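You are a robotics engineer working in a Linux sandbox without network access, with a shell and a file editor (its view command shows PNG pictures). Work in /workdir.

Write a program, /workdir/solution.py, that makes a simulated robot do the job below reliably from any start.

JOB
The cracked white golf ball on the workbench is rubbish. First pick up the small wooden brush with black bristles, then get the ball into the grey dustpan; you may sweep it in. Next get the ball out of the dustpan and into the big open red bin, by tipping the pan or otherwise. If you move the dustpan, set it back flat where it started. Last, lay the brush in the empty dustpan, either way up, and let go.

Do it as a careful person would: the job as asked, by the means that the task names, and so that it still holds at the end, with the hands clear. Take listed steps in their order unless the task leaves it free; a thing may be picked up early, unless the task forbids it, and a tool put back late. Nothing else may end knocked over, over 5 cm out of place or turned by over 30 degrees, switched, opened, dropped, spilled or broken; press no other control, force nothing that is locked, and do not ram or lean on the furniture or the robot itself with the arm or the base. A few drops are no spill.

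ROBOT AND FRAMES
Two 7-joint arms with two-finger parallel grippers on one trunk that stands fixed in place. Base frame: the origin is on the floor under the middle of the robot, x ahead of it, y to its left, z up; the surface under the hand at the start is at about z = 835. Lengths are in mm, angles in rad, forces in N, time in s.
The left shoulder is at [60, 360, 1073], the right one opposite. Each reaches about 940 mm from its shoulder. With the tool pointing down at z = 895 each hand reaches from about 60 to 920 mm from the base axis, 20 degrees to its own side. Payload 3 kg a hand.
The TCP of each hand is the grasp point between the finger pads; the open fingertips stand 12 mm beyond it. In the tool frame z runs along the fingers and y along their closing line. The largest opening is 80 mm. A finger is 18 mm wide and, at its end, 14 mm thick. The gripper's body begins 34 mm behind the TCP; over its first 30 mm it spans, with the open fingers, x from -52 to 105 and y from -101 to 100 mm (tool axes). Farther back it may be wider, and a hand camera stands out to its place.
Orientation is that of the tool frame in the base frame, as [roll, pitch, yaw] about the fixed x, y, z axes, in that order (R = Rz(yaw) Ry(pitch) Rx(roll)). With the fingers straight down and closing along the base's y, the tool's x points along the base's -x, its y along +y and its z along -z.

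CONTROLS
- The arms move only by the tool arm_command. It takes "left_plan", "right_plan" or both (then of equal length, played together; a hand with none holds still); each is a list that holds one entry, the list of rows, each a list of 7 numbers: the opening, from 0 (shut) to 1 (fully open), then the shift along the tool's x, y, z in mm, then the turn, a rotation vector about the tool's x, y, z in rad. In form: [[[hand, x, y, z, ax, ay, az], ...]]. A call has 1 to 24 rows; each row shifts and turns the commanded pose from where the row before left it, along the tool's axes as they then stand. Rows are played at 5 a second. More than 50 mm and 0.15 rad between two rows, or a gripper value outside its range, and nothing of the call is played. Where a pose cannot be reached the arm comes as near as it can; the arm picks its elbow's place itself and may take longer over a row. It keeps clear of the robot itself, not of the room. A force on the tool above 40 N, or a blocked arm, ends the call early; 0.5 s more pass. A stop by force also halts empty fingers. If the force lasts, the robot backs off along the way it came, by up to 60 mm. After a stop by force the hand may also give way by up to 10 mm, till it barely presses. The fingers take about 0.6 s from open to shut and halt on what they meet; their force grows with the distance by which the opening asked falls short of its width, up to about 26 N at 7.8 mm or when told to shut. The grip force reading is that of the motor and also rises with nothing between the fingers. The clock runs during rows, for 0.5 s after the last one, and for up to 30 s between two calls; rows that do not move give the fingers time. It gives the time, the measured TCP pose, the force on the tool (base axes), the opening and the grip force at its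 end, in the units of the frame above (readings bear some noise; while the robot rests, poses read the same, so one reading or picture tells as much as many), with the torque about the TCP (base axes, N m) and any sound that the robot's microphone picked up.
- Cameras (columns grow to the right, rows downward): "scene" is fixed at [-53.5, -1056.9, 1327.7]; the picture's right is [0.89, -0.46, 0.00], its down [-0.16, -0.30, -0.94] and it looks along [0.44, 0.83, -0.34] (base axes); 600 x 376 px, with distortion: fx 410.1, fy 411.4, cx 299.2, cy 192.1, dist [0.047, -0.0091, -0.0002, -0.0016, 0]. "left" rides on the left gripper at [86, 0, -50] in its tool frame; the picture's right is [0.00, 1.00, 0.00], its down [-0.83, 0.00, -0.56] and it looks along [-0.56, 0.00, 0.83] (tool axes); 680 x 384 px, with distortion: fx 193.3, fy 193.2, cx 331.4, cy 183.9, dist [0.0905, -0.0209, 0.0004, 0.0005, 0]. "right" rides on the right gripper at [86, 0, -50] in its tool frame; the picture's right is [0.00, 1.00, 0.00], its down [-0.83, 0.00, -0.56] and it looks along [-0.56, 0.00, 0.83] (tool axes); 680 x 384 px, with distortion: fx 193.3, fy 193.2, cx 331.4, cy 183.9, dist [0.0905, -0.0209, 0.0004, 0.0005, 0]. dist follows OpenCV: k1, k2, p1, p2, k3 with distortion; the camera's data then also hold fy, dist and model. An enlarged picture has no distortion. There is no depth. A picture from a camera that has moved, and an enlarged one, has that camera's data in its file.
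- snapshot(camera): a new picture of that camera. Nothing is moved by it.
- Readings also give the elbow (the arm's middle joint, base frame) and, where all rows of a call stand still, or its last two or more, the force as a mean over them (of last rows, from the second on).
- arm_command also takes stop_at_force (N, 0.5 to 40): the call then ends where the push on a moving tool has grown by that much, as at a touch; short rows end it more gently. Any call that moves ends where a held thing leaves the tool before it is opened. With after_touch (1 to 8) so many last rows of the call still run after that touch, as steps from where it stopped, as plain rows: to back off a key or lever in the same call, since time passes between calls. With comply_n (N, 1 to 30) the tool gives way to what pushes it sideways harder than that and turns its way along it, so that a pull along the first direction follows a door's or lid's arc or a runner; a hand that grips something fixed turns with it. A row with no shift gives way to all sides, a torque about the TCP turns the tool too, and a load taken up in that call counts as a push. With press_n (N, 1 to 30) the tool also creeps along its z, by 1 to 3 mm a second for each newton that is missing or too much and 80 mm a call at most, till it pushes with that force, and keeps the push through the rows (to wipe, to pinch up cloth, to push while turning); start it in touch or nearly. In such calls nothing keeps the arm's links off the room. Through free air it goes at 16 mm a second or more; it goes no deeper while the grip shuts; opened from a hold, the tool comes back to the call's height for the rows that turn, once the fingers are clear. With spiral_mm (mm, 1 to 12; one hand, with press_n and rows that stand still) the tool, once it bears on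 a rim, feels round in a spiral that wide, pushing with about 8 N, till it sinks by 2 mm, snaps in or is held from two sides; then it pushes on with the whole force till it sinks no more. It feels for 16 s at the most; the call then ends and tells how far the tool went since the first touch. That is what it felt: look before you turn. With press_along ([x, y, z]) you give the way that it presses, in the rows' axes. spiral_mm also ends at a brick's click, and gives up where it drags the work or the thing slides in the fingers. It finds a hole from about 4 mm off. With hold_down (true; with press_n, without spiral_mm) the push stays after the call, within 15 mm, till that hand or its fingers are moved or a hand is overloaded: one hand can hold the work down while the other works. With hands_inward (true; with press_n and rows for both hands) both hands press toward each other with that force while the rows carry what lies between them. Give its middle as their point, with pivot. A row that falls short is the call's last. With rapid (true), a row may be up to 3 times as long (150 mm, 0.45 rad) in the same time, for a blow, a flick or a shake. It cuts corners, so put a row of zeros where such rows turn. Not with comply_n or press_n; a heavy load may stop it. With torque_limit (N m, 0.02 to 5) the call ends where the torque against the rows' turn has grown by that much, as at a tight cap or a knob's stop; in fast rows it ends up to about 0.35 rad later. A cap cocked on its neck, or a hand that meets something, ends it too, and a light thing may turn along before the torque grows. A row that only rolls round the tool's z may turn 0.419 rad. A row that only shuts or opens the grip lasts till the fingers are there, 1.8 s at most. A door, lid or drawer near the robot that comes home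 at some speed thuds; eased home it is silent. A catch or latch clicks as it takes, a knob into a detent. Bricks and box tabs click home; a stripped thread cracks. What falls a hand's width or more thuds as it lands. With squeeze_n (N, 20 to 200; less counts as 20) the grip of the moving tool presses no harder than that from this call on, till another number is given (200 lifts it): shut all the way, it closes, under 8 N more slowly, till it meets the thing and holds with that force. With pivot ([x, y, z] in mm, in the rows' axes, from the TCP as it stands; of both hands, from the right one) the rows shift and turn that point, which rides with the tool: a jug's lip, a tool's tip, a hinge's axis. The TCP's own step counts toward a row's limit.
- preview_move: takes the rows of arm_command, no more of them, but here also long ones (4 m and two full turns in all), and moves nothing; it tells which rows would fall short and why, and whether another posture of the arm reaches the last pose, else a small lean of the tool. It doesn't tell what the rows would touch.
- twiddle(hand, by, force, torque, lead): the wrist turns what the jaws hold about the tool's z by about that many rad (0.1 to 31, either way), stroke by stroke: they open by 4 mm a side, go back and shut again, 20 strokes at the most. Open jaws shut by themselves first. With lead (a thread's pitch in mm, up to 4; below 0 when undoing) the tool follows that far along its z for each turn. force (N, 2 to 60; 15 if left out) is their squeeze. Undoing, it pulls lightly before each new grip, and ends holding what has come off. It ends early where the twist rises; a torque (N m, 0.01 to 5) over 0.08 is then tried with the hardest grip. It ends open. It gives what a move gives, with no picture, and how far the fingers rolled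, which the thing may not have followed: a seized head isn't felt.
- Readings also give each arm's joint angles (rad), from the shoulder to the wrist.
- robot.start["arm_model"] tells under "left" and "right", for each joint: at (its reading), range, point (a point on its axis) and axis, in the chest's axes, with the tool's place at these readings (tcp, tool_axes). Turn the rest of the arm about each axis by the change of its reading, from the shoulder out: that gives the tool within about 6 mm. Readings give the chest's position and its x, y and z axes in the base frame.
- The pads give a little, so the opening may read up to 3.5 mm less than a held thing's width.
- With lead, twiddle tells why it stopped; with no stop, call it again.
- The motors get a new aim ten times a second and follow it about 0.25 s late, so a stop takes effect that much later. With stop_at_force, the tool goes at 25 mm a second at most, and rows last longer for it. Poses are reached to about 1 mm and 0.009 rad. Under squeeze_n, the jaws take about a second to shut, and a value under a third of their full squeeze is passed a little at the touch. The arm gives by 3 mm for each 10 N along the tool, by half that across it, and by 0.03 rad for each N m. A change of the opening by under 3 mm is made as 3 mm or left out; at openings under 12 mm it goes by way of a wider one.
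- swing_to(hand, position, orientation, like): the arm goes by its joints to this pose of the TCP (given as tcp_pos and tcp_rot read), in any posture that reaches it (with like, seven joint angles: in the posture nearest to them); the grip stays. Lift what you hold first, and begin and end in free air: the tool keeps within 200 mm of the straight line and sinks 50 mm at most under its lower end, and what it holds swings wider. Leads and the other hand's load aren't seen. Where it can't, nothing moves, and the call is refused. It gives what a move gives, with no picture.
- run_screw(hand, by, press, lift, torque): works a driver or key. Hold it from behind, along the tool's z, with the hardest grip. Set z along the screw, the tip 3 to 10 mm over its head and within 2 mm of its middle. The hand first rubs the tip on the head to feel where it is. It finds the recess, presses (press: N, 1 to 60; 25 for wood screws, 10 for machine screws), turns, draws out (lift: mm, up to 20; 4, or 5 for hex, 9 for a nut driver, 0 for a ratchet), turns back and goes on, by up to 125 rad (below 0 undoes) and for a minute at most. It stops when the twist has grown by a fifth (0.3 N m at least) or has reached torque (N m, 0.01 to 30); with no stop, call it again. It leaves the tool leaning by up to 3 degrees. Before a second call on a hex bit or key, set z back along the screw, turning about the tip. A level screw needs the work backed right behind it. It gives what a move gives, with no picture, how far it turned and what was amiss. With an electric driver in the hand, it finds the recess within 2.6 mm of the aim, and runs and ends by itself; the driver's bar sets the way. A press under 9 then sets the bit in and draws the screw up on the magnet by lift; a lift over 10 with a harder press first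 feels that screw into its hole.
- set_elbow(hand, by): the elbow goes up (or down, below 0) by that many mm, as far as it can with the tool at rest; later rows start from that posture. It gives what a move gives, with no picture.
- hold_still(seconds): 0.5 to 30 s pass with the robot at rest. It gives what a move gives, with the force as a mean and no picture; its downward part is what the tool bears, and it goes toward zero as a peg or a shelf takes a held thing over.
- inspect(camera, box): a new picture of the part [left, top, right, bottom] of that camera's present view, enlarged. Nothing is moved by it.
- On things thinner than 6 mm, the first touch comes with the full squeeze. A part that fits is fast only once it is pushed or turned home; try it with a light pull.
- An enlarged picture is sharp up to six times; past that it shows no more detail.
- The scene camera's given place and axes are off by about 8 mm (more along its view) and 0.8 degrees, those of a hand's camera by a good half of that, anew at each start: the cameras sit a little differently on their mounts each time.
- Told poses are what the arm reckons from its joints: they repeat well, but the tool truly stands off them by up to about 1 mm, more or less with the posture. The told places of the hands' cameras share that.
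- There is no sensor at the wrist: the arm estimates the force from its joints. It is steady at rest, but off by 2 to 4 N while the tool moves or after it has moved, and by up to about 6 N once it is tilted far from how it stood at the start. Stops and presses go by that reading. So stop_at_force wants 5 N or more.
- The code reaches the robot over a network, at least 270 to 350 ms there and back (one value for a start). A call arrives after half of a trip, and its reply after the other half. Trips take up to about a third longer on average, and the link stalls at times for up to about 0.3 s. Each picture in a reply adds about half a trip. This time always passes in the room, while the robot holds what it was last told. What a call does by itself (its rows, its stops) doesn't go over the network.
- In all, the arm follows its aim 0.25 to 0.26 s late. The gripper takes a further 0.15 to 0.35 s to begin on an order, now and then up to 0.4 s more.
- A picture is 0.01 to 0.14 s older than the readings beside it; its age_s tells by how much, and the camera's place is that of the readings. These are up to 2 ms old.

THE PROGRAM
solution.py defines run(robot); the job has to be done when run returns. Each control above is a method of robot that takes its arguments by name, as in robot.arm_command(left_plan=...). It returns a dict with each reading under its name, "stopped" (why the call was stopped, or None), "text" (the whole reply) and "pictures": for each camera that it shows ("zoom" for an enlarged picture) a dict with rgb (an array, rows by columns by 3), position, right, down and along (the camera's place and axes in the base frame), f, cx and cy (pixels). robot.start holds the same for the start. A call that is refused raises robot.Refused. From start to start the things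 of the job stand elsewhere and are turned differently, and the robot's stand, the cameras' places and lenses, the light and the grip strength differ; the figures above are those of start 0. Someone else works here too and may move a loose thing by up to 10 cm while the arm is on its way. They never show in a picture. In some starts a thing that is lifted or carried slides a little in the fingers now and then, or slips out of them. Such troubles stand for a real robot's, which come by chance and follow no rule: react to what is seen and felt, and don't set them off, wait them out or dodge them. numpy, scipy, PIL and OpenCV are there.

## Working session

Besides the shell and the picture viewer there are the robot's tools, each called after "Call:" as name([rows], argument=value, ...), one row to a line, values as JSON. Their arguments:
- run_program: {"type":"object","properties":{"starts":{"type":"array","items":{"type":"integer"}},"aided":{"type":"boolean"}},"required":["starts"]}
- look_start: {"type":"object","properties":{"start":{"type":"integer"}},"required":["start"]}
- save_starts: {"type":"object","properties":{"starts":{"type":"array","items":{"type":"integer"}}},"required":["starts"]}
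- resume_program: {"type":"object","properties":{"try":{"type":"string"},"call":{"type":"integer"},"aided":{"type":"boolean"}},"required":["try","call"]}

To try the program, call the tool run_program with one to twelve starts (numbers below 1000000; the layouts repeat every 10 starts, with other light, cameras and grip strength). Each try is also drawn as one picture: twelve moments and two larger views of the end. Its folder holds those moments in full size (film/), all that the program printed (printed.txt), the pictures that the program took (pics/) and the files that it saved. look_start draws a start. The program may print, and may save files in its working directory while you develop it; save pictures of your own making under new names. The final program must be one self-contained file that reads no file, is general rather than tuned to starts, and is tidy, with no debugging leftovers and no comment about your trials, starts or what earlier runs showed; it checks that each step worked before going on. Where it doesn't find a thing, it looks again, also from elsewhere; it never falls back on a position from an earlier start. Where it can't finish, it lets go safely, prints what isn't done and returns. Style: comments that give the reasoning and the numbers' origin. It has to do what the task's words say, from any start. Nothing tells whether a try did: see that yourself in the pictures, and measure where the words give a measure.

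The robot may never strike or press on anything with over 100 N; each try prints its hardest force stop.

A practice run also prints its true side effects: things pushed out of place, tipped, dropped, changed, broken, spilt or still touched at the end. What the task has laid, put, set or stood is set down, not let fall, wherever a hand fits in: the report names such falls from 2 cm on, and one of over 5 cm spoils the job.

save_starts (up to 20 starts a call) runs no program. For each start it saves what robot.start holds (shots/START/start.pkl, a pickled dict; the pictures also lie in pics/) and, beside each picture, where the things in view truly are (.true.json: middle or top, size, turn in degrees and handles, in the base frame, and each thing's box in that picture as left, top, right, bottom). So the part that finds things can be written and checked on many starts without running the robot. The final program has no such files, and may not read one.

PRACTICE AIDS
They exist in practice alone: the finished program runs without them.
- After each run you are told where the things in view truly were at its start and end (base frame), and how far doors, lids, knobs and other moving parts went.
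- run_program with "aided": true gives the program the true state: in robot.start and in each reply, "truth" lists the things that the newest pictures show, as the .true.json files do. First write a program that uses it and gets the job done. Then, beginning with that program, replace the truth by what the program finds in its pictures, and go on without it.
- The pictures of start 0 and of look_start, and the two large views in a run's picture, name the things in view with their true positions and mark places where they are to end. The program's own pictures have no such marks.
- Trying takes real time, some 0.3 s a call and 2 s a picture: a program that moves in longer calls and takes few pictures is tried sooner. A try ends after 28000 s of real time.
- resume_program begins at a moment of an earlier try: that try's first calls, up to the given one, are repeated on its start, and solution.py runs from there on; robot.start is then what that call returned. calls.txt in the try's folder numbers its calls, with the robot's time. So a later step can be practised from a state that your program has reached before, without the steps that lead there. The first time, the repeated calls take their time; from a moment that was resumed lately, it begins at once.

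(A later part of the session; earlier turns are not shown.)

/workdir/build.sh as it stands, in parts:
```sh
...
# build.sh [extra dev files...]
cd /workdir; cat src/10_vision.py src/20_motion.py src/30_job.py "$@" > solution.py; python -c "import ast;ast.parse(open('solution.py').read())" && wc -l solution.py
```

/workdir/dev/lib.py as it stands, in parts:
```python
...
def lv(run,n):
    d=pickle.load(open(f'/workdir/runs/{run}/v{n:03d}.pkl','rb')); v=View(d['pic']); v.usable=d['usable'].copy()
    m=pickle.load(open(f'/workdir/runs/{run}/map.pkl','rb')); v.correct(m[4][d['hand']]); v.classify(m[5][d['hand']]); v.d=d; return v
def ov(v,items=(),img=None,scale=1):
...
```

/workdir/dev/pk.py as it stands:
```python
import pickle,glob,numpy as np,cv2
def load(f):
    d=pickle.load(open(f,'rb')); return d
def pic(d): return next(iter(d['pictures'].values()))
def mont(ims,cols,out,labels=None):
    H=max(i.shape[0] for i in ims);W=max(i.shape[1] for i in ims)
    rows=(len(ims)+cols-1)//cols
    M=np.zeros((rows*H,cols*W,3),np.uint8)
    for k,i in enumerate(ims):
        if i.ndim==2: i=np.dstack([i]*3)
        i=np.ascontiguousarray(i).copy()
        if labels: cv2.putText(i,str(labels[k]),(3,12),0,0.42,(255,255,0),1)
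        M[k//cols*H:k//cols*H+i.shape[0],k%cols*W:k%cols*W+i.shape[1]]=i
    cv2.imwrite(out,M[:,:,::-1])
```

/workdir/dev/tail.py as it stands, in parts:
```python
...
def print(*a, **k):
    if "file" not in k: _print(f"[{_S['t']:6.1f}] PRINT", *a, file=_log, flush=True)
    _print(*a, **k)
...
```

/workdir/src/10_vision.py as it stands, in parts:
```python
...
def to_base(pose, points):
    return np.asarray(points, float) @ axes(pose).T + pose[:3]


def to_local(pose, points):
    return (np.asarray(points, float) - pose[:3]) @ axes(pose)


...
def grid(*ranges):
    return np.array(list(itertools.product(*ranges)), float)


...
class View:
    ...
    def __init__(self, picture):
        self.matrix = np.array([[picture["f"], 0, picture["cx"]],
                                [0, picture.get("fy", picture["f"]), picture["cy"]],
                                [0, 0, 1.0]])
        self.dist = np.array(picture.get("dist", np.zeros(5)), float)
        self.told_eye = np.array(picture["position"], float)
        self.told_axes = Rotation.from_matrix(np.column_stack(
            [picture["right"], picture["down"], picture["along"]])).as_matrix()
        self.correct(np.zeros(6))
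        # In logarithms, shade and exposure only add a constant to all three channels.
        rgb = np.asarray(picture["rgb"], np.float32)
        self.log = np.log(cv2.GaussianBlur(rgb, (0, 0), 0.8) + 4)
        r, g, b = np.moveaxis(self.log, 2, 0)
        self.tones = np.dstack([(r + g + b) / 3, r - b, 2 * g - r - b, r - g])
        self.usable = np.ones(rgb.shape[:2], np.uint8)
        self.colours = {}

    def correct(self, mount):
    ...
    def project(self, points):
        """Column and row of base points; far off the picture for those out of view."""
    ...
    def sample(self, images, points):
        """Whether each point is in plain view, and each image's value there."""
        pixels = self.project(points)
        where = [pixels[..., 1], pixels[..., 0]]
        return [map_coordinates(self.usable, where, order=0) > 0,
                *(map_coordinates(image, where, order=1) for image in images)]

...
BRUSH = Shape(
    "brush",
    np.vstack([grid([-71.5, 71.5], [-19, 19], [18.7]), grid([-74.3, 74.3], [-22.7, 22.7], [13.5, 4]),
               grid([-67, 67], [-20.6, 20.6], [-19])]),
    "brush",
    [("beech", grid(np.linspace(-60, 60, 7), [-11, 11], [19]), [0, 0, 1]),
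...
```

```bash
cd /workdir; awk '/MOUNT/{p=1} p' runs/012_start35/dev.log | grep -v "cmd left" | cut -c1-170 | sed -n 1,62p; echo ......; grep -n -B8 -m1 "fell short" runs/012_start35/dev.log | cut -c1-170
```

```text
[  37.4] MOUNT {'left': array([ 0.2,  0.9, -5.6]), 'right': array([0.6, 5.3, 2.9])}
[  63.3]   cmd right 13  [ 489.4 -385.6 1017.9] op 80.0 80.0 F [-0.9  0.4  1.5] 
[  63.3] FIND brush v10-10 [ 490.2 -385.3  854.   149.9    0.     0. ] q=0.82 err [0.2 1.7 0. ] -0.1 tilt 0.0 0.4s
[  63.3] CHOOSE brush [ 490.2 -385.3  864.   -30.1    0.     0. ] 80.0 room 26.6
[  66.8]   cmd right 4  [ 490.7 -385.9  924.8] op 80.0 80.0 F [ 0.6 -0.2  2.8] 
[  66.8] FIND brush v11-11 [ 490.4 -385.5  854.   150.     0.     0. ] q=0.83 err [0.4 1.5 0. ] 0.0 tilt 0.0 0.2s
[  66.8] CHOOSE brush [ 490.4 -385.5  864.   -30.     0.     0. ] 80.0 room 26.7
[  69.6]   cmd right 2  [ 490.6 -385.1  923.5] op 80.0 80.0 F [ 0.1 -0.7  1.5] 
[  69.6] FIND brush v12-12 [ 490.5 -385.6  854.   150.     0.     0. ] q=0.83 err [0.5 1.4 0. ] 0.0 tilt 0.0 0.3s
[  75.3]   cmd right 20 8 [ 490.6 -385.2  863.6] op 80.0 80.0 F [ 0.2 -0.8 -0.8] 
[  77.2]   cmd right 1  [ 490.4 -385.2  863.6] op 80.0 46.0 F [-0.6 -0.6  0.7] 
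[  79.5]   cmd right 7  [ 490.3 -385.4  923.5] op 80.0 46.0 F [ 0.1 -0.5 -0.7] 
[  81.5]   cmd right 6  [ 490.2 -469.4  909.5] op 80.0 46.0 F [ 0.4  0.  -0.5] 
[  82.8] CHOOSE brush [ 475.1 -135.6  867.5   94.5    0.     0. ] 80.0 room 8.3
[  87.9]   cmd right 19  [ 493.7 -364.8  909.9] op 80.0 46.0 F [-0.9 -0.4  0.4] 
[  87.9] DROP at 134
[  90.8]   cmd right 10  [ 478.3 -192.9  939.9] op 80.0 80.0 F [-1.4 -0.4  1.3] 
[  90.8] PRINT Trouble: the brush slipped out of the right hand
[  93.7]   cmd right 4  [ 478.2 -193.5 1021.3] op 80.0 80.0 F [0.  0.1 0.9] 
[  93.7] FIND brush v13-13 [468.   55.6 854.   90.7   0.    0. ] q=0.20 err [215.  209.6 835. ] 50.7 tilt 180.0 0.4s
[  98.5]   cmd right 14  [ 478.1 -192.6 1051.1] op 80.0 80.0 F [-0.1 -0.4  0.1] 
[ 102.7]   cmd right 14  [ 478.3 -192.7 1050.9] op 80.0 80.0 F [-0.5  0.3  0.4] 
[ 102.7] FIND brush v13-15 [652.2 -21.9 854.   92.6   0.    0. ] q=0.32 err [399.2 132.1 835. ] 52.6 tilt 180.0 1.4s
[ 102.7] FIND brush v13-15 [649.8 -18.5 856.   91.5   0.  -84.8] q=0.33 err [396.8 135.5 837. ] 51.5 tilt 180.0 3.5s
[ 102.7] FIND brush v13-15 [634.4 -24.3 877.3 116.1 -26.4  -0.5] q=0.26 err [381.4 129.7 858.3] 76.1 tilt 180.0 2.5s
[ 102.7] FIND brush v13-15 [648.8 -24.2 858.9  95.1  -4.1  -3.9] q=0.36 err [395.8 129.8 839.9] 55.1 tilt 180.0 4.7s
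[ 102.7] FIND brush v13-15 [641.5 -21.8 866.9 107.7 -18.9 -82.4] q=0.29 err [388.5 132.2 847.9] 67.7 tilt 180.0 6.9s
[ 127.4]   cmd right 21  [ 449.5 -300.6 1249.5] op 80.0 80.0 F [ 1.1 -1.1  1.6] 
[ 145.2]   cmd right 2  [ 450.1 -299.6 1249.4] op 80.0 80.0 F [-1.5 -0.2  0.1] 
[ 149.0]   cmd right 12  [ 519.2 -230.1 1150. ] op 80.0 80.0 F [-1.2 -0.1  0.5] 
[ 151.9]   cmd right 8  [ 470.6 -119.8 1139.9] op 80.0 80.0 F [-1.7 -0.3 -1.1] 
[ 156.1]   cmd right 14  [ 480.4 -400.4 1200.1] op 80.0 80.0 F [-0.9  0.1  1.1] 
[ 159.8]   cmd right 12  [ 520.3 -329.4 1159.5] op 80.0 80.0 F [-1.3  1.9  0.5] 
[ 159.8] FIND brush v16-25 [655.7 -11.6 854.   90.3   0.    0. ] q=0.22 err [402.7 142.4 835. ] 50.3 tilt 180.0 6.4s
[ 159.8] FIND brush v16-25 [653.4 -34.1 856.   90.3   0.  -84.8] q=0.24 err [400.4 119.9 837. ] 50.3 tilt 180.0 12.2s
[ 159.8] FIND brush v16-25 [645.5 -34.9 876.3  83.1  14.7   8.8] q=0.25 err [392.5 119.1 857.3] 43.1 tilt 180.0 8.5s
[ 159.8] FIND brush v16-25 [ 728.2 -497.2  849.2  182.     6.9 -139.1] q=0.26 err [ 475.2 -343.2  830.2] -38.0 tilt 180.0 16.7s
[ 159.8] FIND brush v16-25 [645.2 -33.3 874.8  81.   18.3 -75.5] q=0.26 err [392.2 120.7 855.8] 41.0 tilt 180.0 24.8s
[ 195.5]   cmd right 21  [ 477.3 -193.5 1072. ] op 80.0 80.0 F [0.2 1.  1.7] 
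[ 195.5] FIND brush v26-26 [654.1  -7.4 854.   95.8   0.    0. ] q=0.35 err [401.1 146.6 835. ] 55.8 tilt 180.0 0.5s
[ 200.2]   cmd right 14  [ 478.5 -192.2 1100. ] op 80.0 80.0 F [ 0.  -0.3 -0.9] 
[ 204.4]   cmd right 14  [ 478.9 -193.4 1102. ] op 80.0 80.0 F [-1.1  0.2  0.1] 
[ 204.4] FIND brush v26-28 [653.5 -25.1 854.   92.5   0.    0. ] q=0.26 err [400.5 128.9 835. ] 52.5 tilt 180.0 1.4s
[ 204.4] FIND brush v26-28 [651.7 -29.8 856.   92.4   0.  -84.8] q=0.27 err [398.7 124.2 837. ] 52.4 tilt 180.0 3.6s
[ 204.4] FIND brush v26-28 [649.1 -28.5 862.4  86.   10.7  -1.5] q=0.36 err [396.1 125.5 843.4] 46.0 tilt 180.0 2.6s
[ 204.4] FIND brush v26-28 [516.2 105.7 837.3 182.   -2.1 -26.4] q=0.33 err [263.2 259.7 818.3] -38.0 tilt 180.0 4.9s
[ 204.4] FIND brush v26-28 [519.9  18.1 893.   24.   14.8  93.7] q=0.32 err [266.9 172.1 874. ] -16.0 tilt 180.0 7.3s
[ 229.7]   cmd right 20  [ 449.8 -299.  1249.9] op 80.0 80.0 F [-0.6 -0.8  1.1] 
[ 249.7]   cmd right 2  [ 430.6 -319.4 1230.2] op 80.0 80.0 F [-1.2 -1.2 -0.3] 
[ 253.6]   cmd right 12  [ 500.1 -250.3 1129.4] op 80.0 80.0 F [-0.1  0.2 -0.2] 
[ 256.5]   cmd right 8  [ 449.7 -140.3 1120.1] op 80.0 80.0 F [-1.2 -0.2 -0.5] 
[ 260.7]   cmd right 14  [ 459.5 -420.4 1179.5] op 80.0 80.0 F [ 0.5  1.  -0.1] 
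[ 264.3]   cmd right 11  [ 500.3 -349.5 1140.4] op 80.0 80.0 F [-1.7  0.4  0.3] 
[ 264.3] FIND brush v29-38 [655.  -33.1 854.   91.6   0.    0. ] q=0.30 err [402.  120.9 835. ] 51.6 tilt 180.0 5.9s
[ 264.3] FIND brush v29-38 [652.8 -36.  856.   91.3   0.  -84.8] q=0.31 err [399.8 118.  837. ] 51.3 tilt 180.0 11.9s
[ 264.3] FIND brush v29-38 [643.6 -34.  873.   82.2  15.4  -3.4] q=0.30 err [390.6 120.  854. ] 42.2 tilt 180.0 8.1s
[ 264.3] FIND brush v29-38 [651.7 -35.  860.4  90.    1.9   3.3] q=0.33 err [398.7 119.  841.4] 50.0 tilt 180.0 15.3s
[ 264.3] FIND brush v29-38 [644.7 -33.9 869.9  92.2  -2.5 -85.3] q=0.32 err [391.7 120.1 850.9] 52.2 tilt 180.0 22.5s
[ 299.4]   cmd right 19  [ 478.7 -193.2 1121.6] op 80.0 80.0 F [-0.4  0.3  0.4] 
[ 299.4] FIND brush v39-39 [562.   33.7 854.   90.4   0.    0. ] q=0.25 err [309.  187.7 835. ] 50.4 tilt 180.0 0.5s
[ 304.1]   cmd right 14  [ 478.8 -193.3 1151. ] op 80.0 80.0 F [-0.9 -0.4 -0.1] 
[ 308.2]   cmd right 14  [ 478.9 -193.4 1151.1] op 80.0 80.0 F [ 0.6 -0.5  0.3] 
......
237-[ 885.4] FIND brush v107-116 [654.6  -7.8 854.   90.7   0.    0. ] q=0.29 err [401.6 146.2 835. ] 50.7 tilt 180.0 5.3s
238-[ 885.4] FIND brush v107-116 [652.5 -33.5 856.   91.    0.  -84.8] q=0.32 err [399.5 120.5 837. ] 51.0 tilt 180.0 10.5s
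239-[ 885.4] FIND brush v107-116 [642.3 -24.8 873.4  89.4   3.1  -8.7] q=0.31 err [389.3 129.2 854.4] 49.4 tilt 180.0 7.0s
240-[ 885.4] FIND brush v107-116 [653.8  -6.6 853.9  86.6   6.4 -65.6] q=0.35 err [400.8 147.4 834.9] 46.6 tilt 180.0 14.1s
241-[ 885.4] FIND brush v107-116 [640.7 -33.5 875.7  78.8  20.4 -91.1] q=0.33 err [387.7 120.5 856.7] 38.8 tilt 180.0 20.8s
242-[ 920.4]   cmd right 18  [ 656.5   -7.6 1118.6] op 80.0 80.0 F [0.9 0.2 0.1] 
243-[ 920.4] FIND brush v117-117 [638.7 260.6 854.   96.7   0.    0. ] q=0.27 err [385.7 414.6 835. ] 56.7 tilt 180.0 0.5s
244-[ 924.4]   cmd right 11  [ 652.8   -7.5 1146.3] op 80.0 80.0 F [-0.1 -0.1 -0.6] 
245:[ 924.4] PRINT Trouble: the right hand fell short of its goal
```

```bash
cd /workdir && awk '/round 1/{p=1} p' runs/012_start39/dev.log | awk '/DROP/{p=1} p' | grep -v "cmd left" | cut -c1-170 | sed -n 1,95p
```

```text
[ 249.7] DROP at 200
[ 252.8]   cmd right 11  [ 546.8 -234.3  947.9] op 80.0 80.0 F [-1.3  1.3 -0.6] 
[ 252.8] PRINT Trouble: the brush slipped out of the right hand
[ 255.4]   cmd right 3  [ 546.3 -233.8 1017.7] op 80.0 80.0 F [-0.4  0.6 -0.4] 
[ 255.4] FIND brush v32-32 [ 566.6 -304.3  854.    78.2    0.     0. ] q=0.32 err [-3.4  0.7 -4. ] 0.2 tilt 84.0 0.5s
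[ 259.9]   cmd right 13  [ 547.3 -234.2 1047.8] op 80.0 80.0 F [ 0.7 -0.8 -2.3] 
[ 264.0]   cmd right 14  [ 547.4 -234.9 1047.3] op 80.0 80.0 F [ 0.  -0.3 -0.9] 
[ 264.0] FIND brush v32-34 [ 569.3 -304.9  854.    80.8    0.     0. ] q=0.21 err [-0.7  0.1 -4. ] 2.8 tilt 84.0 1.6s
[ 264.0] FIND brush v32-34 [ 570.  -305.6  856.    78.4    0.    84.8] q=0.72 err [ 0.  -0.6 -2. ] 0.4 tilt 84.0 3.5s
[ 264.0] CHOOSE brush [ 570.  -305.6  864.9   78.4    0.     0. ] 80.0 room -0.1
[ 273.4]   cmd right 11  [ 570.  -305.2  925.2] op 80.0 80.0 F [-1.2  1.6  0.3] 
[ 273.4] FIND brush v35-35 [ 568.9 -308.6  856.    77.7    0.    84.8] q=0.65 err [-1.1 -3.6 -2. ] -0.3 tilt 84.0 0.3s
[ 273.4] CHOOSE brush [ 568.9 -308.6  864.9   77.7   -0.     0. ] 80.0 room -0.1
[ 276.1]   cmd right 2  [ 568.4 -308.7  925.3] op 80.0 80.0 F [ 0.8  0.7 -0.2] 
[ 276.1] FIND brush v36-36 [ 569.  -308.5  856.    77.8    0.    84.8] q=0.62 err [-1.  -3.5 -2. ] -0.2 tilt 84.0 0.3s
[ 282.0]   cmd right 21 8 [ 568.3 -308.8  864. ] op 80.0 80.0 F [ 0.8  0.9 -0.1] 
[ 283.8]   cmd right 1  [ 568.3 -308.7  864.2] op 80.0 38.1 F [ 0.3  0.5 -0.5] 
[ 286.0]   cmd right 7  [ 569.  -309.1  924.4] op 80.0 38.1 F [-0.6  0.4 -0.8] 
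[ 286.0] CHOOSE brush [ 499.7 -104.1  870.1   -8.6   -0.     0. ] 80.0 room 11.1
[ 287.8]   cmd right 3  [ 536.5 -314.3  930.4] op 80.0 38.1 F [ 1.8  1.3 -0.4] 
[ 291.0]   cmd right 12  [ 564.3 -118.6  947.7] op 80.0 38.1 F [ 0.7  0.4 -1.2] 
[ 292.1]   cmd right 1 10 [ 565.7 -117.7  942.7] op 80.0 38.1 F [-0.2  0.1 -2.5] 
[ 296.0]   cmd right 15  [ 499.8 -104.7  942.5] op 80.0 38.1 F [-0.6  1.7 -1.1] 
[ 296.0] REFINE dustpan v37-37 [ 494.9 -117.1  835.    81.5    0.     0. ] q=0.80 err [-2.4  1.3  0. ] -0.5 tilt 0.0 0.0s
[ 299.4]   cmd right 6 10 [ 500.4 -104.1  891.8] op 80.0 38.1 F [-1.2  0.5 -1.2] 
[ 303.3]   cmd right 21 6 [ 500.7 -103.8  867.8] op 80.0 38.1 F [-0.5  0.3 -0.1] stopped in row 15 (right hand): the force on the tool changed by as mu
[ 305.2]   cmd right 1  [ 499.9 -103.9  867.9] op 80.0 79.7 F [-0.9  1.8 -0.3] 
[ 307.1]   cmd right 5  [ 499.7 -104.7  942.1] op 80.0 79.7 F [-0.2  1.   0.1] 
[ 308.7]   cmd right 4  [ 500.5 -104.  1025.4] op 80.0 79.7 F [-0.1  0.3 -0.5] 
[ 308.7] FIND brush v38-38 [ 505.3 -101.7  861.2   -8.6    0.    90. ] q=0.40 err [ 1.3  0.3 -0.8] -0.6 tilt 85.0 0.6s
[ 312.4]   cmd right 9  [ 499.4 -104.1 1054.2] op 80.0 79.7 F [-1.  -0.4 -0.5] 
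[ 316.5]   cmd right 14  [ 498.9 -104.9 1055. ] op 80.0 79.7 F [ 0.3  1.3 -1.3] 
[ 316.5] FIND brush v38-40 [ 504.1 -101.3  861.2   -8.8    0.    90. ] q=0.22 err [ 0.1  0.7 -0.8] -0.8 tilt 85.0 1.8s
[ 316.5] FIND brush v38-40 [ 504.3 -103.6  859.5  171.9    0.   -84.8] q=0.27 err [ 0.3 -1.6 -2.5] -0.1 tilt 85.0 3.8s
[ 316.5] FIND brush v38-40 [534.6  68.9 872.7  95.8  -8.8  23.1] q=0.21 err [ 30.6 170.9  10.7] -76.2 tilt 85.0 2.7s
[ 316.5] FIND brush v38-40 [505.3 -99.1 853.1 171.2   2.3 -99.6] q=0.58 err [ 1.3  2.9 -8.9] -0.8 tilt 85.0 4.9s
[ 316.5] FIND brush v38-40 [ 505.2  -99.3  852.6  171.2    3.1 -100.3] q=0.57 err [ 1.2  2.7 -9.4] -0.8 tilt 85.0 7.0s
[ 316.5] CHOOSE brush [510.7 -62.5 885.5 171.2   0.    0. ] 0 room 30.5
[ 340.9]   cmd right 12  [510.6 -62.1 946.9] op 80.0 79.7 F [-0.7  1.4 -0.1] 
[ 342.7]   cmd right 1  [510.8 -62.2 946.2] op 80.0 0.0 F [ 1.   0.8 -0.8] 
[ 348.3]   cmd right 24 10 [506.8 -85.8 901.4] op 80.0 0.0 F [0.  0.1 0.4] 
[ 350.6]   cmd right 7 10 [ 503.3 -111.   904.6] op 80.0 0.0 F [2.3 1.  0.1] 
[ 352.6]   cmd right 6  [ 503.2 -110.7  965.1] op 80.0 0.0 F [ 0.2 -0.1 -0.5] 
[ 358.2]   cmd right 24  [ 505.7  -99.5 1016.1] op 80.0 80.0 F [-0.1 -0.4  1.1] 
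[ 359.6]   cmd right 3  [ 504.5  -99.3 1017. ] op 80.0 80.0 F [0.  1.3 0.3] 
[ 359.6] FIND brush v41-41 [ 505.3 -102.5  853.1  171.2    2.3  -99.6] q=0.37 err [ 1.3  1.5 -8.9] -0.8 tilt 85.0 0.6s
[ 363.4]   cmd right 9  [ 506.5  -99.5 1047.4] op 80.0 80.0 F [-0.5 -0.7  0.2] 
[ 367.5]   cmd right 14  [ 504.7  -98.7 1046.3] op 80.0 80.0 F [-0.8  0.5  1.6] 
[ 367.5] FIND brush v41-43 [ 504.9 -101.4  853.1  171.5    2.3  -99.6] q=0.55 err [ 0.9  2.6 -8.9] -0.5 tilt 85.0 1.7s
[ 367.5] FIND brush v41-43 [ 503.8 -105.8  859.5  170.6    0.   -84.8] q=0.29 err [-0.2 -1.8 -2.5] -1.4 tilt 85.0 3.7s
[ 367.5] FIND brush v41-43 [542.5  66.  855.2  90.5  19.3   9.4] q=0.18 err [ 38.5 170.   -6.8] -81.5 tilt 85.0 2.7s
[ 367.5] FIND brush v41-43 [ 504.7 -103.   852.8  171.4    1.3  -92.9] q=0.53 err [ 0.7  1.  -9.2] -0.6 tilt 85.0 5.1s
[ 367.5] FIND brush v41-43 [ 504.9 -102.1  852.7  171.5    1.7  -98.2] q=0.58 err [ 0.9  1.9 -9.3] -0.5 tilt 85.0 7.6s
[ 367.5] PRINT Trouble: the brush does not lie in the dustpan
[ 395.2]   cmd right 21  [ 505.  -101.7 1017.3] op 80.0 80.0 F [-0.6  0.1 -0.1] 
[ 395.2] FIND brush v44-44 [ 505.3 -102.6  852.7  171.3    1.7  -98.2] q=0.59 err [ 1.3  1.4 -9.3] -0.7 tilt 85.0 0.6s
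[ 398.9]   cmd right 9  [ 505.  -102.2 1046.3] op 80.0 80.0 F [-1.   0.2 -0.8] 
[ 403.1]   cmd right 14  [ 505.  -102.1 1046.2] op 80.0 80.0 F [ 0.1  0.3 -0.5] 
[ 403.1] FIND brush v44-46 [ 504.9 -101.7  852.7  171.8    1.7  -98.2] q=0.62 err [ 0.9  2.3 -9.3] -0.2 tilt 85.0 1.8s
[ 403.1] FIND brush v44-46 [275.6 -76.5 856.  153.1   0.  180. ] q=0.30 err [-228.4   27.5   -6. ] -18.9 tilt 85.0 3.7s
[ 403.1] FIND brush v44-46 [542.6  65.9 855.3  91.2  19.   11.8] q=0.18 err [ 38.6 169.9  -6.7] -80.8 tilt 85.0 2.6s
[ 403.1] FIND brush v44-46 [ 504.6 -102.5  853.4  171.5    1.1  -94.6] q=0.60 err [ 0.6  1.5 -8.6] -0.5 tilt 85.0 5.0s
[ 403.1] FIND brush v44-46 [ 504.9 -101.9  853.2   -8.4   -2.4   97.4] q=0.63 err [ 0.9  2.1 -8.8] -0.4 tilt 85.0 7.5s
[ 403.1] CHOOSE brush [ 504.8 -101.9  855.9  171.6    2.4    0. ] 80.0 room 2.2
[ 428.4]   cmd right 13  [ 502.1 -100.9  915. ] op 80.0 80.0 F [-0.6 -0.1  1.1] 
[ 428.4] FIND brush v47-47 [ 503.4 -103.4  853.2   -7.9   -2.4   97.4] q=0.42 err [-0.6  0.6 -8.8] 0.1 tilt 85.0 0.2s
[ 428.4] CHOOSE brush [ 503.4 -103.4  851.9  172.1    2.4    0. ] 80.0 room -0.1
[ 430.9]   cmd right 2  [ 501.4 -102.4  912.5] op 80.0 80.0 F [-0.1  0.1  0.2] 
[ 430.9] FIND brush v48-48 [ 502.8 -103.3  853.2   -7.8   -2.4   97.4] q=0.43 err [-1.2  0.7 -8.8] 0.2 tilt 85.0 0.2s
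[ 436.7]   cmd right 21 8 [ 503.4 -102.9  852.7] op 80.0 80.0 F [-0.8 -0.9  1.9] 
[ 438.9]   cmd right 1  [ 503.5 -103.   852.6] op 80.0 38.1 F [-0.8  0.5  2.9] 
[ 440.9]   cmd right 6  [ 500.6 -103.6  910.6] op 80.0 38.1 F [-0.4  1.  -3.3] 
[ 440.9] CHOOSE brush [ 500.3 -104.2  859.9  171.4   -0.     0. ] 80.0 room 0.9
[ 442.5]   cmd right 2  [ 500.6 -104.4  932.6] op 80.0 38.1 F [-0.3  0.2 -1.9] 
[ 442.5] REFINE dustpan v49-49 [ 497.5 -119.2  835.    82.2    0.     0. ] q=0.57 err [ 0.2 -0.8  0. ] 0.2 tilt 0.0 0.0s
[ 445.9]   cmd right 6 10 [ 500.7 -104.3  881.4] op 80.0 38.1 F [ 0.6  0.9 -0.6] 
[ 449.7]   cmd right 15 6 [ 500.4 -104.   853.7] op 80.0 38.1 F [-2.9  1.  13.2] 
[ 451.6]   cmd right 1  [ 500.7 -103.5  852.4] op 80.0 80.0 F [-0.4  1.7  2.2] 
[ 453.6]   cmd right 6  [ 500.1 -105.7  932.4] op 80.0 80.0 F [ 0.8 -0.8 -1. ] 
[ 459.3]   cmd right 24  [ 499.5 -104.4 1024.1] op 80.0 80.0 F [ 0.7 -1.6 -2. ] 
[ 460.9]   cmd right 4  [ 499.4 -104.1 1025.3] op 80.0 80.0 F [-0.3 -0.3  0.3] 
[ 460.9] FIND brush v50-50 [ 503.6 -100.6  861.2   -8.6   -0.    90. ] q=0.44 err [ 1.6  0.4 -0.8] 0.4 tilt 85.0 0.7s
[ 464.7]   cmd right 9  [ 499.5 -103.7 1054.4] op 80.0 80.0 F [-0.9  1.2  1.2] 
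[ 468.9]   cmd right 14  [ 499.8 -103.2 1055.2] op 80.0 80.0 F [ 1.3  1.2 -0.2] 
[ 468.9] FIND brush v50-52 [ 502.2 -100.1  861.2   -8.6   -0.    90. ] q=0.24 err [ 0.2  0.9 -0.8] 0.4 tilt 85.0 2.0s
[ 468.9] FIND brush v50-52 [278.4 -81.6 856.  155.8   0.  180. ] q=0.27 err [-223.6   19.4   -6. ] -15.2 tilt 85.0 4.2s
[ 468.9] FIND brush v50-52 [535.2  69.5 871.6  96.   -8.5  24.7] q=0.19 err [ 33.2 170.5   9.6] -75.0 tilt 85.0 2.9s
[ 468.9] FIND brush v50-52 [502.7 -97.8 854.8 171.1   0.9 -99.1] q=0.55 err [ 0.7  3.2 -7.2] 0.1 tilt 85.0 5.3s
[ 468.9] FIND brush v50-52 [502.5 -98.5 855.  170.9   0.5 -95.8] q=0.60 err [ 0.5  2.5 -7. ] -0.1 tilt 85.0 8.0s
[ 468.9] CHOOSE brush [508.3 -62.  885.5 170.9   0.    0. ] 0 room 30.4
[ 495.4]   cmd right 12  [507.9 -62.4 945.4] op 80.0 80.0 F [-0.4  1.4  0.8] 
[ 497.4]   cmd right 1  [507.9 -62.4 945.3] op 80.0 0.0 F [-0.7  1.6 -0.4] 
[ 503.1]   cmd right 24 10 [504.4 -89.4 902.7] op 80.0 0.0 F [-0.3  0.6 -1.4] 
[ 505.1]   cmd right 6 10 [ 500.6 -109.5  904.8] op 80.0 0.0 F [0.3 1.3 0.4] 
[ 507.1]   cmd right 6  [ 500.7 -109.7  964.8] op 80.0 0.0 F [-1.4  0.9 -0.8] 
```

```bash
cd /workdir && sed -n 244,262p runs/012_start35/dev.log | cut -c1-150; cat > dev/t_h.py <<'E'
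exec(open('dev/lib.py').read())
for run in sorted(glob.glob('runs/00[89]*')+glob.glob('runs/01[02]*')):
    out=[]
    for f in sorted(glob.glob(run+'/v0[0-5]*.pkl')):
        d=pickle.load(open(f,'rb'))
        if d['load'] and d['hand']=='right':
            T=d['T']['brush']; out.append(f"{to_local(d['pose'],T[:3])} t{T[4]}")
    print(run[5:],*out[:5])
E
python dev/t_h.py; grep -h "DROP" -A8 runs/012_start3[069]/dev.log | grep -E "DROP|FIND" | cut -c1-120
```

```text
[ 924.4]   cmd right 11  [ 652.8   -7.5 1146.3] op 80.0 80.0 F [-0.1 -0.1 -0.6] 
[ 924.4] PRINT Trouble: the right hand fell short of its goal
[ 926.7]   cmd left 6  [ 450.4  300.1 1250.2] op 80.0 80.0 F [ 0.7 -0.4 -1.3] 
[ 930.2]   cmd right 13  [ 653.3   -6.6 1017.4] op 80.0 80.0 F [0.3 1.8 0.6] 
[ 930.2] FIND brush v118-118 [635.8 217.8 854.   94.3   0.    0. ] q=0.25 err [382.8 371.8 835. ] 54.3 tilt 180.0 0.5s
[ 934.6]   cmd right 11  [ 653.7   -6.7 1047.3] op 80.0 80.0 F [-0.9  0.4 -1. ] 
[ 938.9]   cmd right 14  [ 653.9   -7.1 1047.9] op 80.0 80.0 F [ 0.   0.6 -1.1] 
[ 938.9] FIND brush v118-120 [658.7   0.5 853.9  90.6   6.4 -65.6] q=0.15 err [405.7 154.5 834.9] 50.6 tilt 180.0 1.5s
[ 938.9] FIND brush v118-120 [634.  257.8 856.   92.9   0.   84.8] q=0.18 err [381.  411.8 837. ] 52.9 tilt 180.0 4.0s
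[ 938.9] FIND brush v118-120 [637.9 228.8 886.1  97.3  24.8  -9.7] q=0.30 err [384.9 382.8 867.1] 57.3 tilt 180.0 2.8s
[ 938.9] FIND brush v118-120 [635.  273.7 841.3  92.3 -14.4  85.3] q=0.19 err [382.  427.7 822.3] 52.3 tilt 180.0 5.4s
[ 938.9] FIND brush v118-120 [634.  269.9 859.8  92.    2.1  81.5] q=0.28 err [381.  423.9 840.8] 52.0 tilt 180.0 7.7s
[ 966.2]   cmd right 23  [ 450.6 -300.5 1248.8] op 80.0 80.0 F [-0.3 -0.2 -0.5] 
[ 967.4]   cmd left 2  [ 450.   300.2 1250.2] op 80.0 80.0 F [ 1.5 -0.4 -0.4] 
[ 971.4]   cmd left 12  [ 520.5  230.5 1149.7] op 80.0 80.0 F [-0.6  0.1 -0.4] 
[ 974.3]   cmd left 8  [ 469.2  119.2 1139.2] op 80.0 80.0 F [ 0.8  0.3 -0.6] 
[ 978.5]   cmd left 14  [ 481.1  400.8 1200.1] op 80.0 80.0 F [-0.1 -1.4 -2.1] 
[ 982.3]   cmd left 12  [ 519.2  329.8 1160. ] op 80.0 80.0 F [2.3 1.  1.2] 
[ 984.0]   cmd right 2  [ 450.  -300.6 1249.7] op 80.0 80.0 F [ 0.9  0.4 -0.1] 
008_start1 [-2.3 -0.2 -9.7] t0.0
008_start11 [-0.1  0.3 -9.8] t0.0
008_start12 [ -1.5  -0.  -10.6] t0.0
008_start2 [-0.2 -0.4 -9.6] t0.0
008_start3 [-1.5  0.5 -9.8] t0.0
008_start4 [  0.4   0.6 -10.1] t0.0
008_start5 [ -0.8   0.5 -10.2] t0.0
008_start6 [-0.9  0.3 -9.8] t0.0
008_start7 [ -1.    0.2 -10.3] t0.0
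008_start8
008_start9 [-0.9 -0.4 -9.2] t0.0
009_start13 [ 0.3 -0.3 -8.4] t0.0
009_start15 [ -0.6  -0.7 -10. ] t0.0
009_start18 [ -3.   -0.8 -13.8] t1.0
009_start8 [ -1.7  -0.2 -13.4] t1.0
010_start20 [31.   0.3 -3.5] t21.0
010_start21 [ 3.7  0.2 -9.6] t1.0
010_start22 [ -2.2  -0.4 -10.2] t1.0
010_start23 [-2.4 -0.  -9.6] t0.0 [ -2.1   0.3 -13.2] t0.0
010_start24 [ 1.1  0.1 -9.8] t0.0
010_start25 [-0.4  0.5 -9.8] t0.0
010_start26 [-1.3  0.2 -8.2] t1.0
010_start27 [-1.3 -0.1 -9.5] t0.0
010_start28 [-1.1 -0.5 -9.8] t0.0
010_start29 [  0.7   0.3 -29.3] t89.0
012_start30 [ -0.5   0.7 -10.4] t1.0 [-2.1  0.8 -9.5] t0.0 [ -2.1   1.  -18.5] t0.0 [-2.4  0.6 -9. ] t0.0
012_start35
012_start36 [ -2.3   0.2 -11.3] t5.0 [ -2.6   0.3 -12.8] t0.0 [-20.1   0.2  -8. ] t3.0
012_start39 [ 12.4   0.5 -20.6] t0.0 [ 2.6 -1.  -7.5] t7.0 [ 4.2  0.3 -5.5] t90.0 [-1.3 -0.6  9.4] t90.0 [-0.8 -0.2  9. ] t89.0
[  83.2] DROP at 288
[  91.1] FIND brush v13-13 [ 492.3 -450.8  854.    55.5    0.     0. ] q=0.88 err [0.3 1.2 0. ] 0.5 tilt 0.0 0.6s
[  94.9] FIND brush v14-14 [ 492.6 -450.2  854.    55.3    0.     0. ] q=0.89 err [0.6 1.8 0. ] 0.3 tilt 0.0 0.3s
[ 154.0] DROP at 223
[ 158.6] FIND brush v21-21 [ 505.7 -394.5  854.    95.5    0.     0. ] q=0.77 err [0.7 1.5 0. ] -0.5 tilt 0.0 0.5s
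[ 223.7] DROP at 148
[ 229.1] FIND brush v29-29 [ 624.8 -334.6  854.    18.4    0.     0. ] q=0.70 err [1.8 1.4 0. ] 0.4 tilt 0.0 0.5s
[ 234.5] FIND brush v30-30 [ 624.3 -334.7  854.    17.7    0.     0. ] q=0.82 err [1.3 1.3 0. ] -0.3 tilt 0.0 0.3s
[ 294.4] DROP at 214
[ 299.0] FIND brush v37-37 [ 512.  -399.7  854.    90.1    0.     0. ] q=0.85 err [1.  2.3 0. ] 0.1 tilt 0.0 0.5s
[ 107.9] DROP at 184
[ 112.8] FIND brush v16-16 [ 487.3 -341.2  854.   154.2    0.     0. ] q=0.63 err [-1.7  1.8  0. ] 0.2 tilt 0.0 0.4s
[ 120.5] FIND brush v16-18 [ 487.5 -341.7  854.   154.3    0.     0. ] q=0.68 err [-1.5  1.3  0. ] 0.3 tilt 0.0 1.2s
[ 231.3] DROP at 123
[ 236.7] FIND brush v31-31 [ 565.4 -297.9  854.   118.2    0.     0. ] q=0.46 err [ 3.4  3.1 -6. ] -1.8 tilt 5.0 0.4s
[ 244.4] FIND brush v31-33 [ 564.3 -299.9  854.   119.7    0.     0. ] q=0.58 err [ 2.3  1.1 -6. ] -0.3 tilt 5.0 1.4s
[ 389.8] DROP at 126
[ 395.7] FIND brush v50-50 [ 561.4 -359.5  854.    32.6    0.     0. ] q=0.59 err [ 1.4  0.5 -1. ] 0.6 tilt 3.0 0.5s
[ 403.4] FIND brush v50-52 [ 560.2 -360.   854.    31.4    0.     0. ] q=0.62 err [ 0.2  0.  -1. ] -0.6 tilt 3.0 1.3s
[ 494.8] DROP at 91
[ 500.7] FIND brush v60-60 [ 529.9 -246.9  857.5  120.8    0.     0. ] q=0.58 err [ 0.9  1.1 -2.5] 0.8 tilt 2.0 0.6s
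[ 508.3] FIND brush v60-62 [ 515.6 -256.8  857.5  120.9    0.     0. ] q=0.40 err [-0.4  1.2 -2.5] -1.1 tilt 2.0 1.8s
[  86.3] DROP at 251
[  91.2] FIND brush v13-13 [ 527.6 -351.7  854.    68.2    0.     0. ] q=0.77 err [-0.4  1.3  0. ] 0.2 tilt 0.0 0.5s
[  94.9] FIND brush v14-14 [ 527.  -353.2  854.    68.4    0.     0. ] q=0.79 err [-1.  -0.2  0. ] 0.4 tilt 0.0 0.2s
[ 161.3] DROP at 104
[ 168.2] FIND brush v22-22 [ 547.3 -142.2  857.5   54.6    0.     0. ] q=0.33 err [ -3.7   6.8 -24.5] -1.4 tilt 20.0 0.7
[ 176.8] FIND brush v22-24 [ 550.4 -146.   857.5   58.3    0.     0. ] q=0.28 err [ -0.6   1.  -23.5] 1.3 tilt 19.0 1.9s
[ 249.7] DROP at 200
[ 255.4] FIND brush v32-32 [ 566.6 -304.3  854.    78.2    0.     0. ] q=0.32 err [-3.4  0.7 -4. ] 0.2 tilt 84.0 0.5s
[ 264.0] FIND brush v32-34 [ 569.3 -304.9  854.    80.8    0.     0. ] q=0.21 err [-0.7  0.1 -4. ] 2.8 tilt 84.0 1.6s
[1846.5] DROP at 223
[1852.1] FIND brush v167-167 [658.4 -67.9 854.   90.7   0.    0. ] q=0.34 err [123.4 222.1  -4. ] 6.7 tilt 84.0 0.6s
[1860.9] FIND brush v167-169 [655.8 -11.8 854.   94.3   0.    0. ] q=0.22 err [120.8 278.2  -4. ] 10.3 tilt 84.0 1.8s
```

```bash
cd /workdir && cat > dev/t_g.py <<'E'
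exec(open('dev/lib.py').read())
from PIL import Image
run='012_start39'
vs=[lv(run,n) for n in (38,39,40)]
p=vs[0].d['T']['brush'].copy(); print(p); p[4]=0; p[5]=np.radians(85)
rows=[]
for v in vs:
    u=v.project(p[None,:3])[0].astype(int); s=3
    crop=lambda im: im[max(0,u[1]-55)*s:(u[1]+55)*s, (u[0]-65)*s:(u[0]+65)*s]
    rows.append(np.hstack([crop(ov(v,[(BRUSH,p,(0,255,0))],img,s)) for img in (None,v.colours['beech'],v.colours['bristles'])]))
Image.fromarray(np.vstack(rows)).save('v/g.png')
E
python dev/t_g.py
```

```text
[ 504.  -102.   862.    -0.1   85.     0. ]
```

View /workdir/v/g.png

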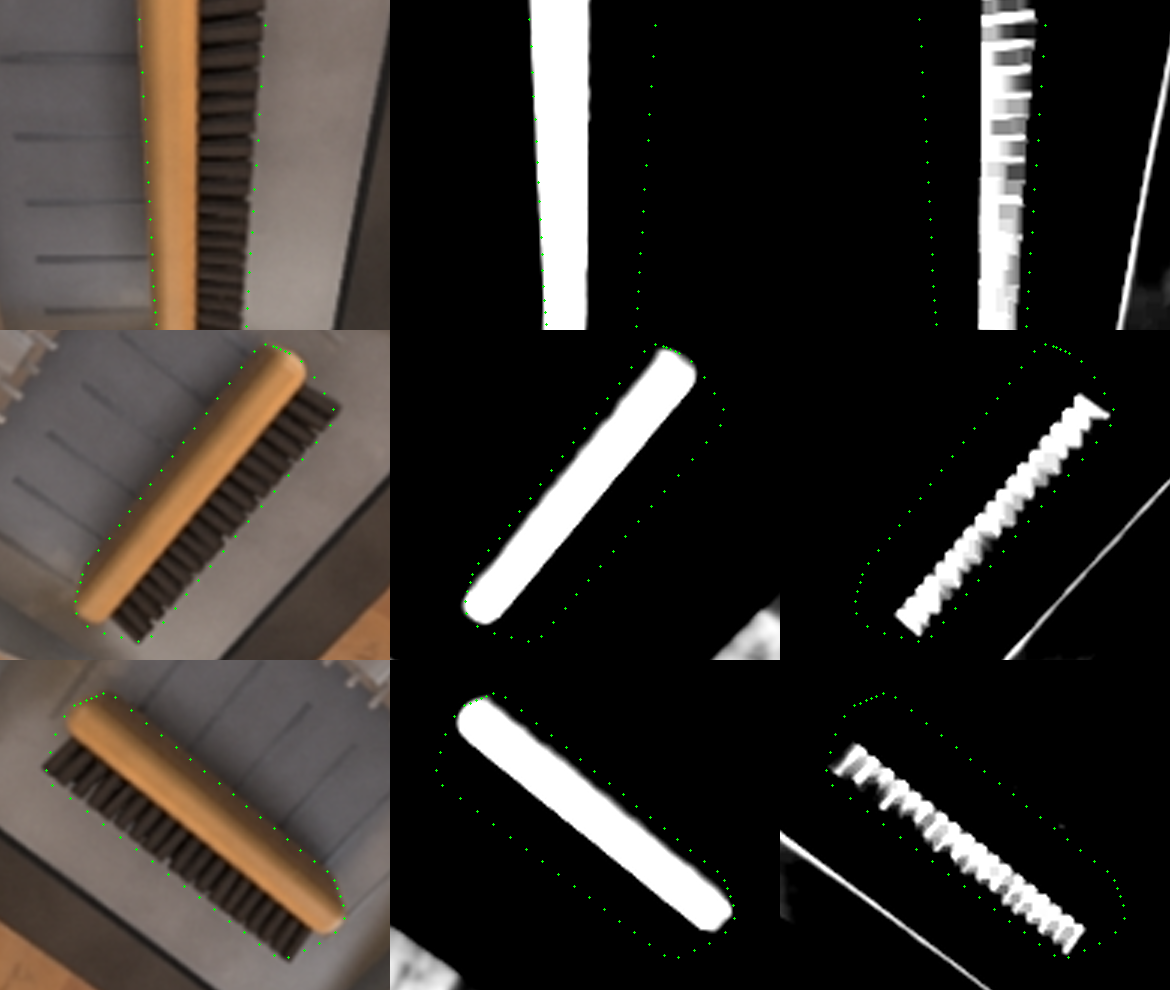

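```bash
cd /workdir && cat > dev/t_i.py <<'E'
exec(open('dev/lib.py').read())
import matplotlib; matplotlib.use('Agg')
E
python dev/t_i.py 2>&1 | tail -1; cat > dev/t_i.py <<'E'
exec(open('dev/lib.py').read())
from PIL import Image
src=open('src/10_vision.py').read().replace("        self.colours = {\n            \"grey\"","        self.dbg=(light,warm,yellow,cv2.resize(share,is_wood.shape[::-1]))\n        self.colours = {\n            \"grey\"")
exec(src)
np.set_printoptions(precision=2)
for run,ns,roll in (('012_start39',(38,39,40,41),85),('010_start29',(42,43,44),85),('010_start29',(16,17,18),85),('012_start39',(32,33,34),85)):
    for n in ns:
        v=lv(run,n); p=v.d['T']['brush'].copy(); p[4]=0; p[5]=np.radians(roll)
        xs=np.linspace(-50,50,40)
        parts={'tips':grid(xs,[20.6],[-17,-15]),'roots':grid(xs,[21],[-6,-9]),'side':grid(xs,[22.7],[8]),'back_lo':grid(xs,[-14],[18.7]),'floorB':grid(xs,[-22],[60]),'floorF':grid(xs,[-22],[-50])}
        s=f'{run} {n}'
        for k,pts in parts.items():
            if k=='back_lo' and to_local(p,v.eye)[2]<40: continue
            _,*vals=v.sample(v.dbg,to_base(p,pts)); s+=f' | {k} '+' '.join(f'{np.median(a):.2f}' for a in (vals if k=='back_lo' else vals[:2]))
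        print(s)
E
python dev/t_i.py
```

```text
ModuleNotFoundError: No module named 'matplotlib'
012_start39 38 | tips -0.17 -0.51 | roots -0.46 -0.45 | side 0.71 0.07 | floorB 0.40 -0.74 | floorF 0.67 -0.62
012_start39 39 | tips 0.01 -0.52 | roots -0.44 -0.44 | side 0.72 0.10 | back_lo -0.01 -0.30 -0.03 0.26 | floorB 0.43 -0.75 | floorF 0.61 -0.61
012_start39 40 | tips 0.19 -0.58 | roots -0.48 -0.46 | side 0.72 0.07 | back_lo -0.10 -0.22 -0.02 0.25 | floorB 0.39 -0.76 | floorF 0.58 -0.62
012_start39 41 | tips -0.17 -0.51 | roots -0.45 -0.46 | side 0.72 0.05 | floorB 0.40 -0.74 | floorF 0.67 -0.62
010_start29 42 | tips -0.23 -0.44 | roots -0.45 -0.43 | side 0.72 0.09 | floorB 0.42 -0.70 | floorF 0.68 -0.59
010_start29 43 | tips -0.34 -0.44 | roots -0.59 -0.39 | side 0.62 0.12 | back_lo -0.12 -0.39 -0.05 0.25 | floorB 0.34 -0.70 | floorF 0.54 -0.58
010_start29 44 | tips -0.46 -0.43 | roots -0.66 -0.37 | side 0.57 0.07 | back_lo -0.29 -0.40 -0.04 0.26 | floorB 0.28 -0.71 | floorF 0.47 -0.59
010_start29 16 | tips -0.76 -0.47 | roots -0.99 -0.39 | side 0.41 0.05 | floorB -0.05 0.00 | floorF -0.04 0.01
010_start29 17 | tips -0.75 -0.47 | roots -0.89 -0.35 | side 0.39 0.03 | floorB -0.08 0.01 | floorF -0.04 0.03
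010_start29 18 | tips -0.81 -0.38 | roots -0.94 -0.38 | side 0.39 0.08 | floorB -0.03 -0.02 | floorF -0.05 0.00
012_start39 32 | tips -0.52 -0.32 | roots -0.79 -0.32 | side 0.39 0.18 | floorB 0.06 -0.03 | floorF -0.03 0.06
012_start39 33 | tips -0.56 -0.36 | roots -0.67 -0.29 | side 0.40 0.16 | floorB 0.09 -0.03 | floorF -0.08 0.11
012_start39 34 | tips -0.59 -0.27 | roots -0.71 -0.30 | side 0.45 0.15 | floorB 0.07 -0.01 | floorF -0.05 0.04
```

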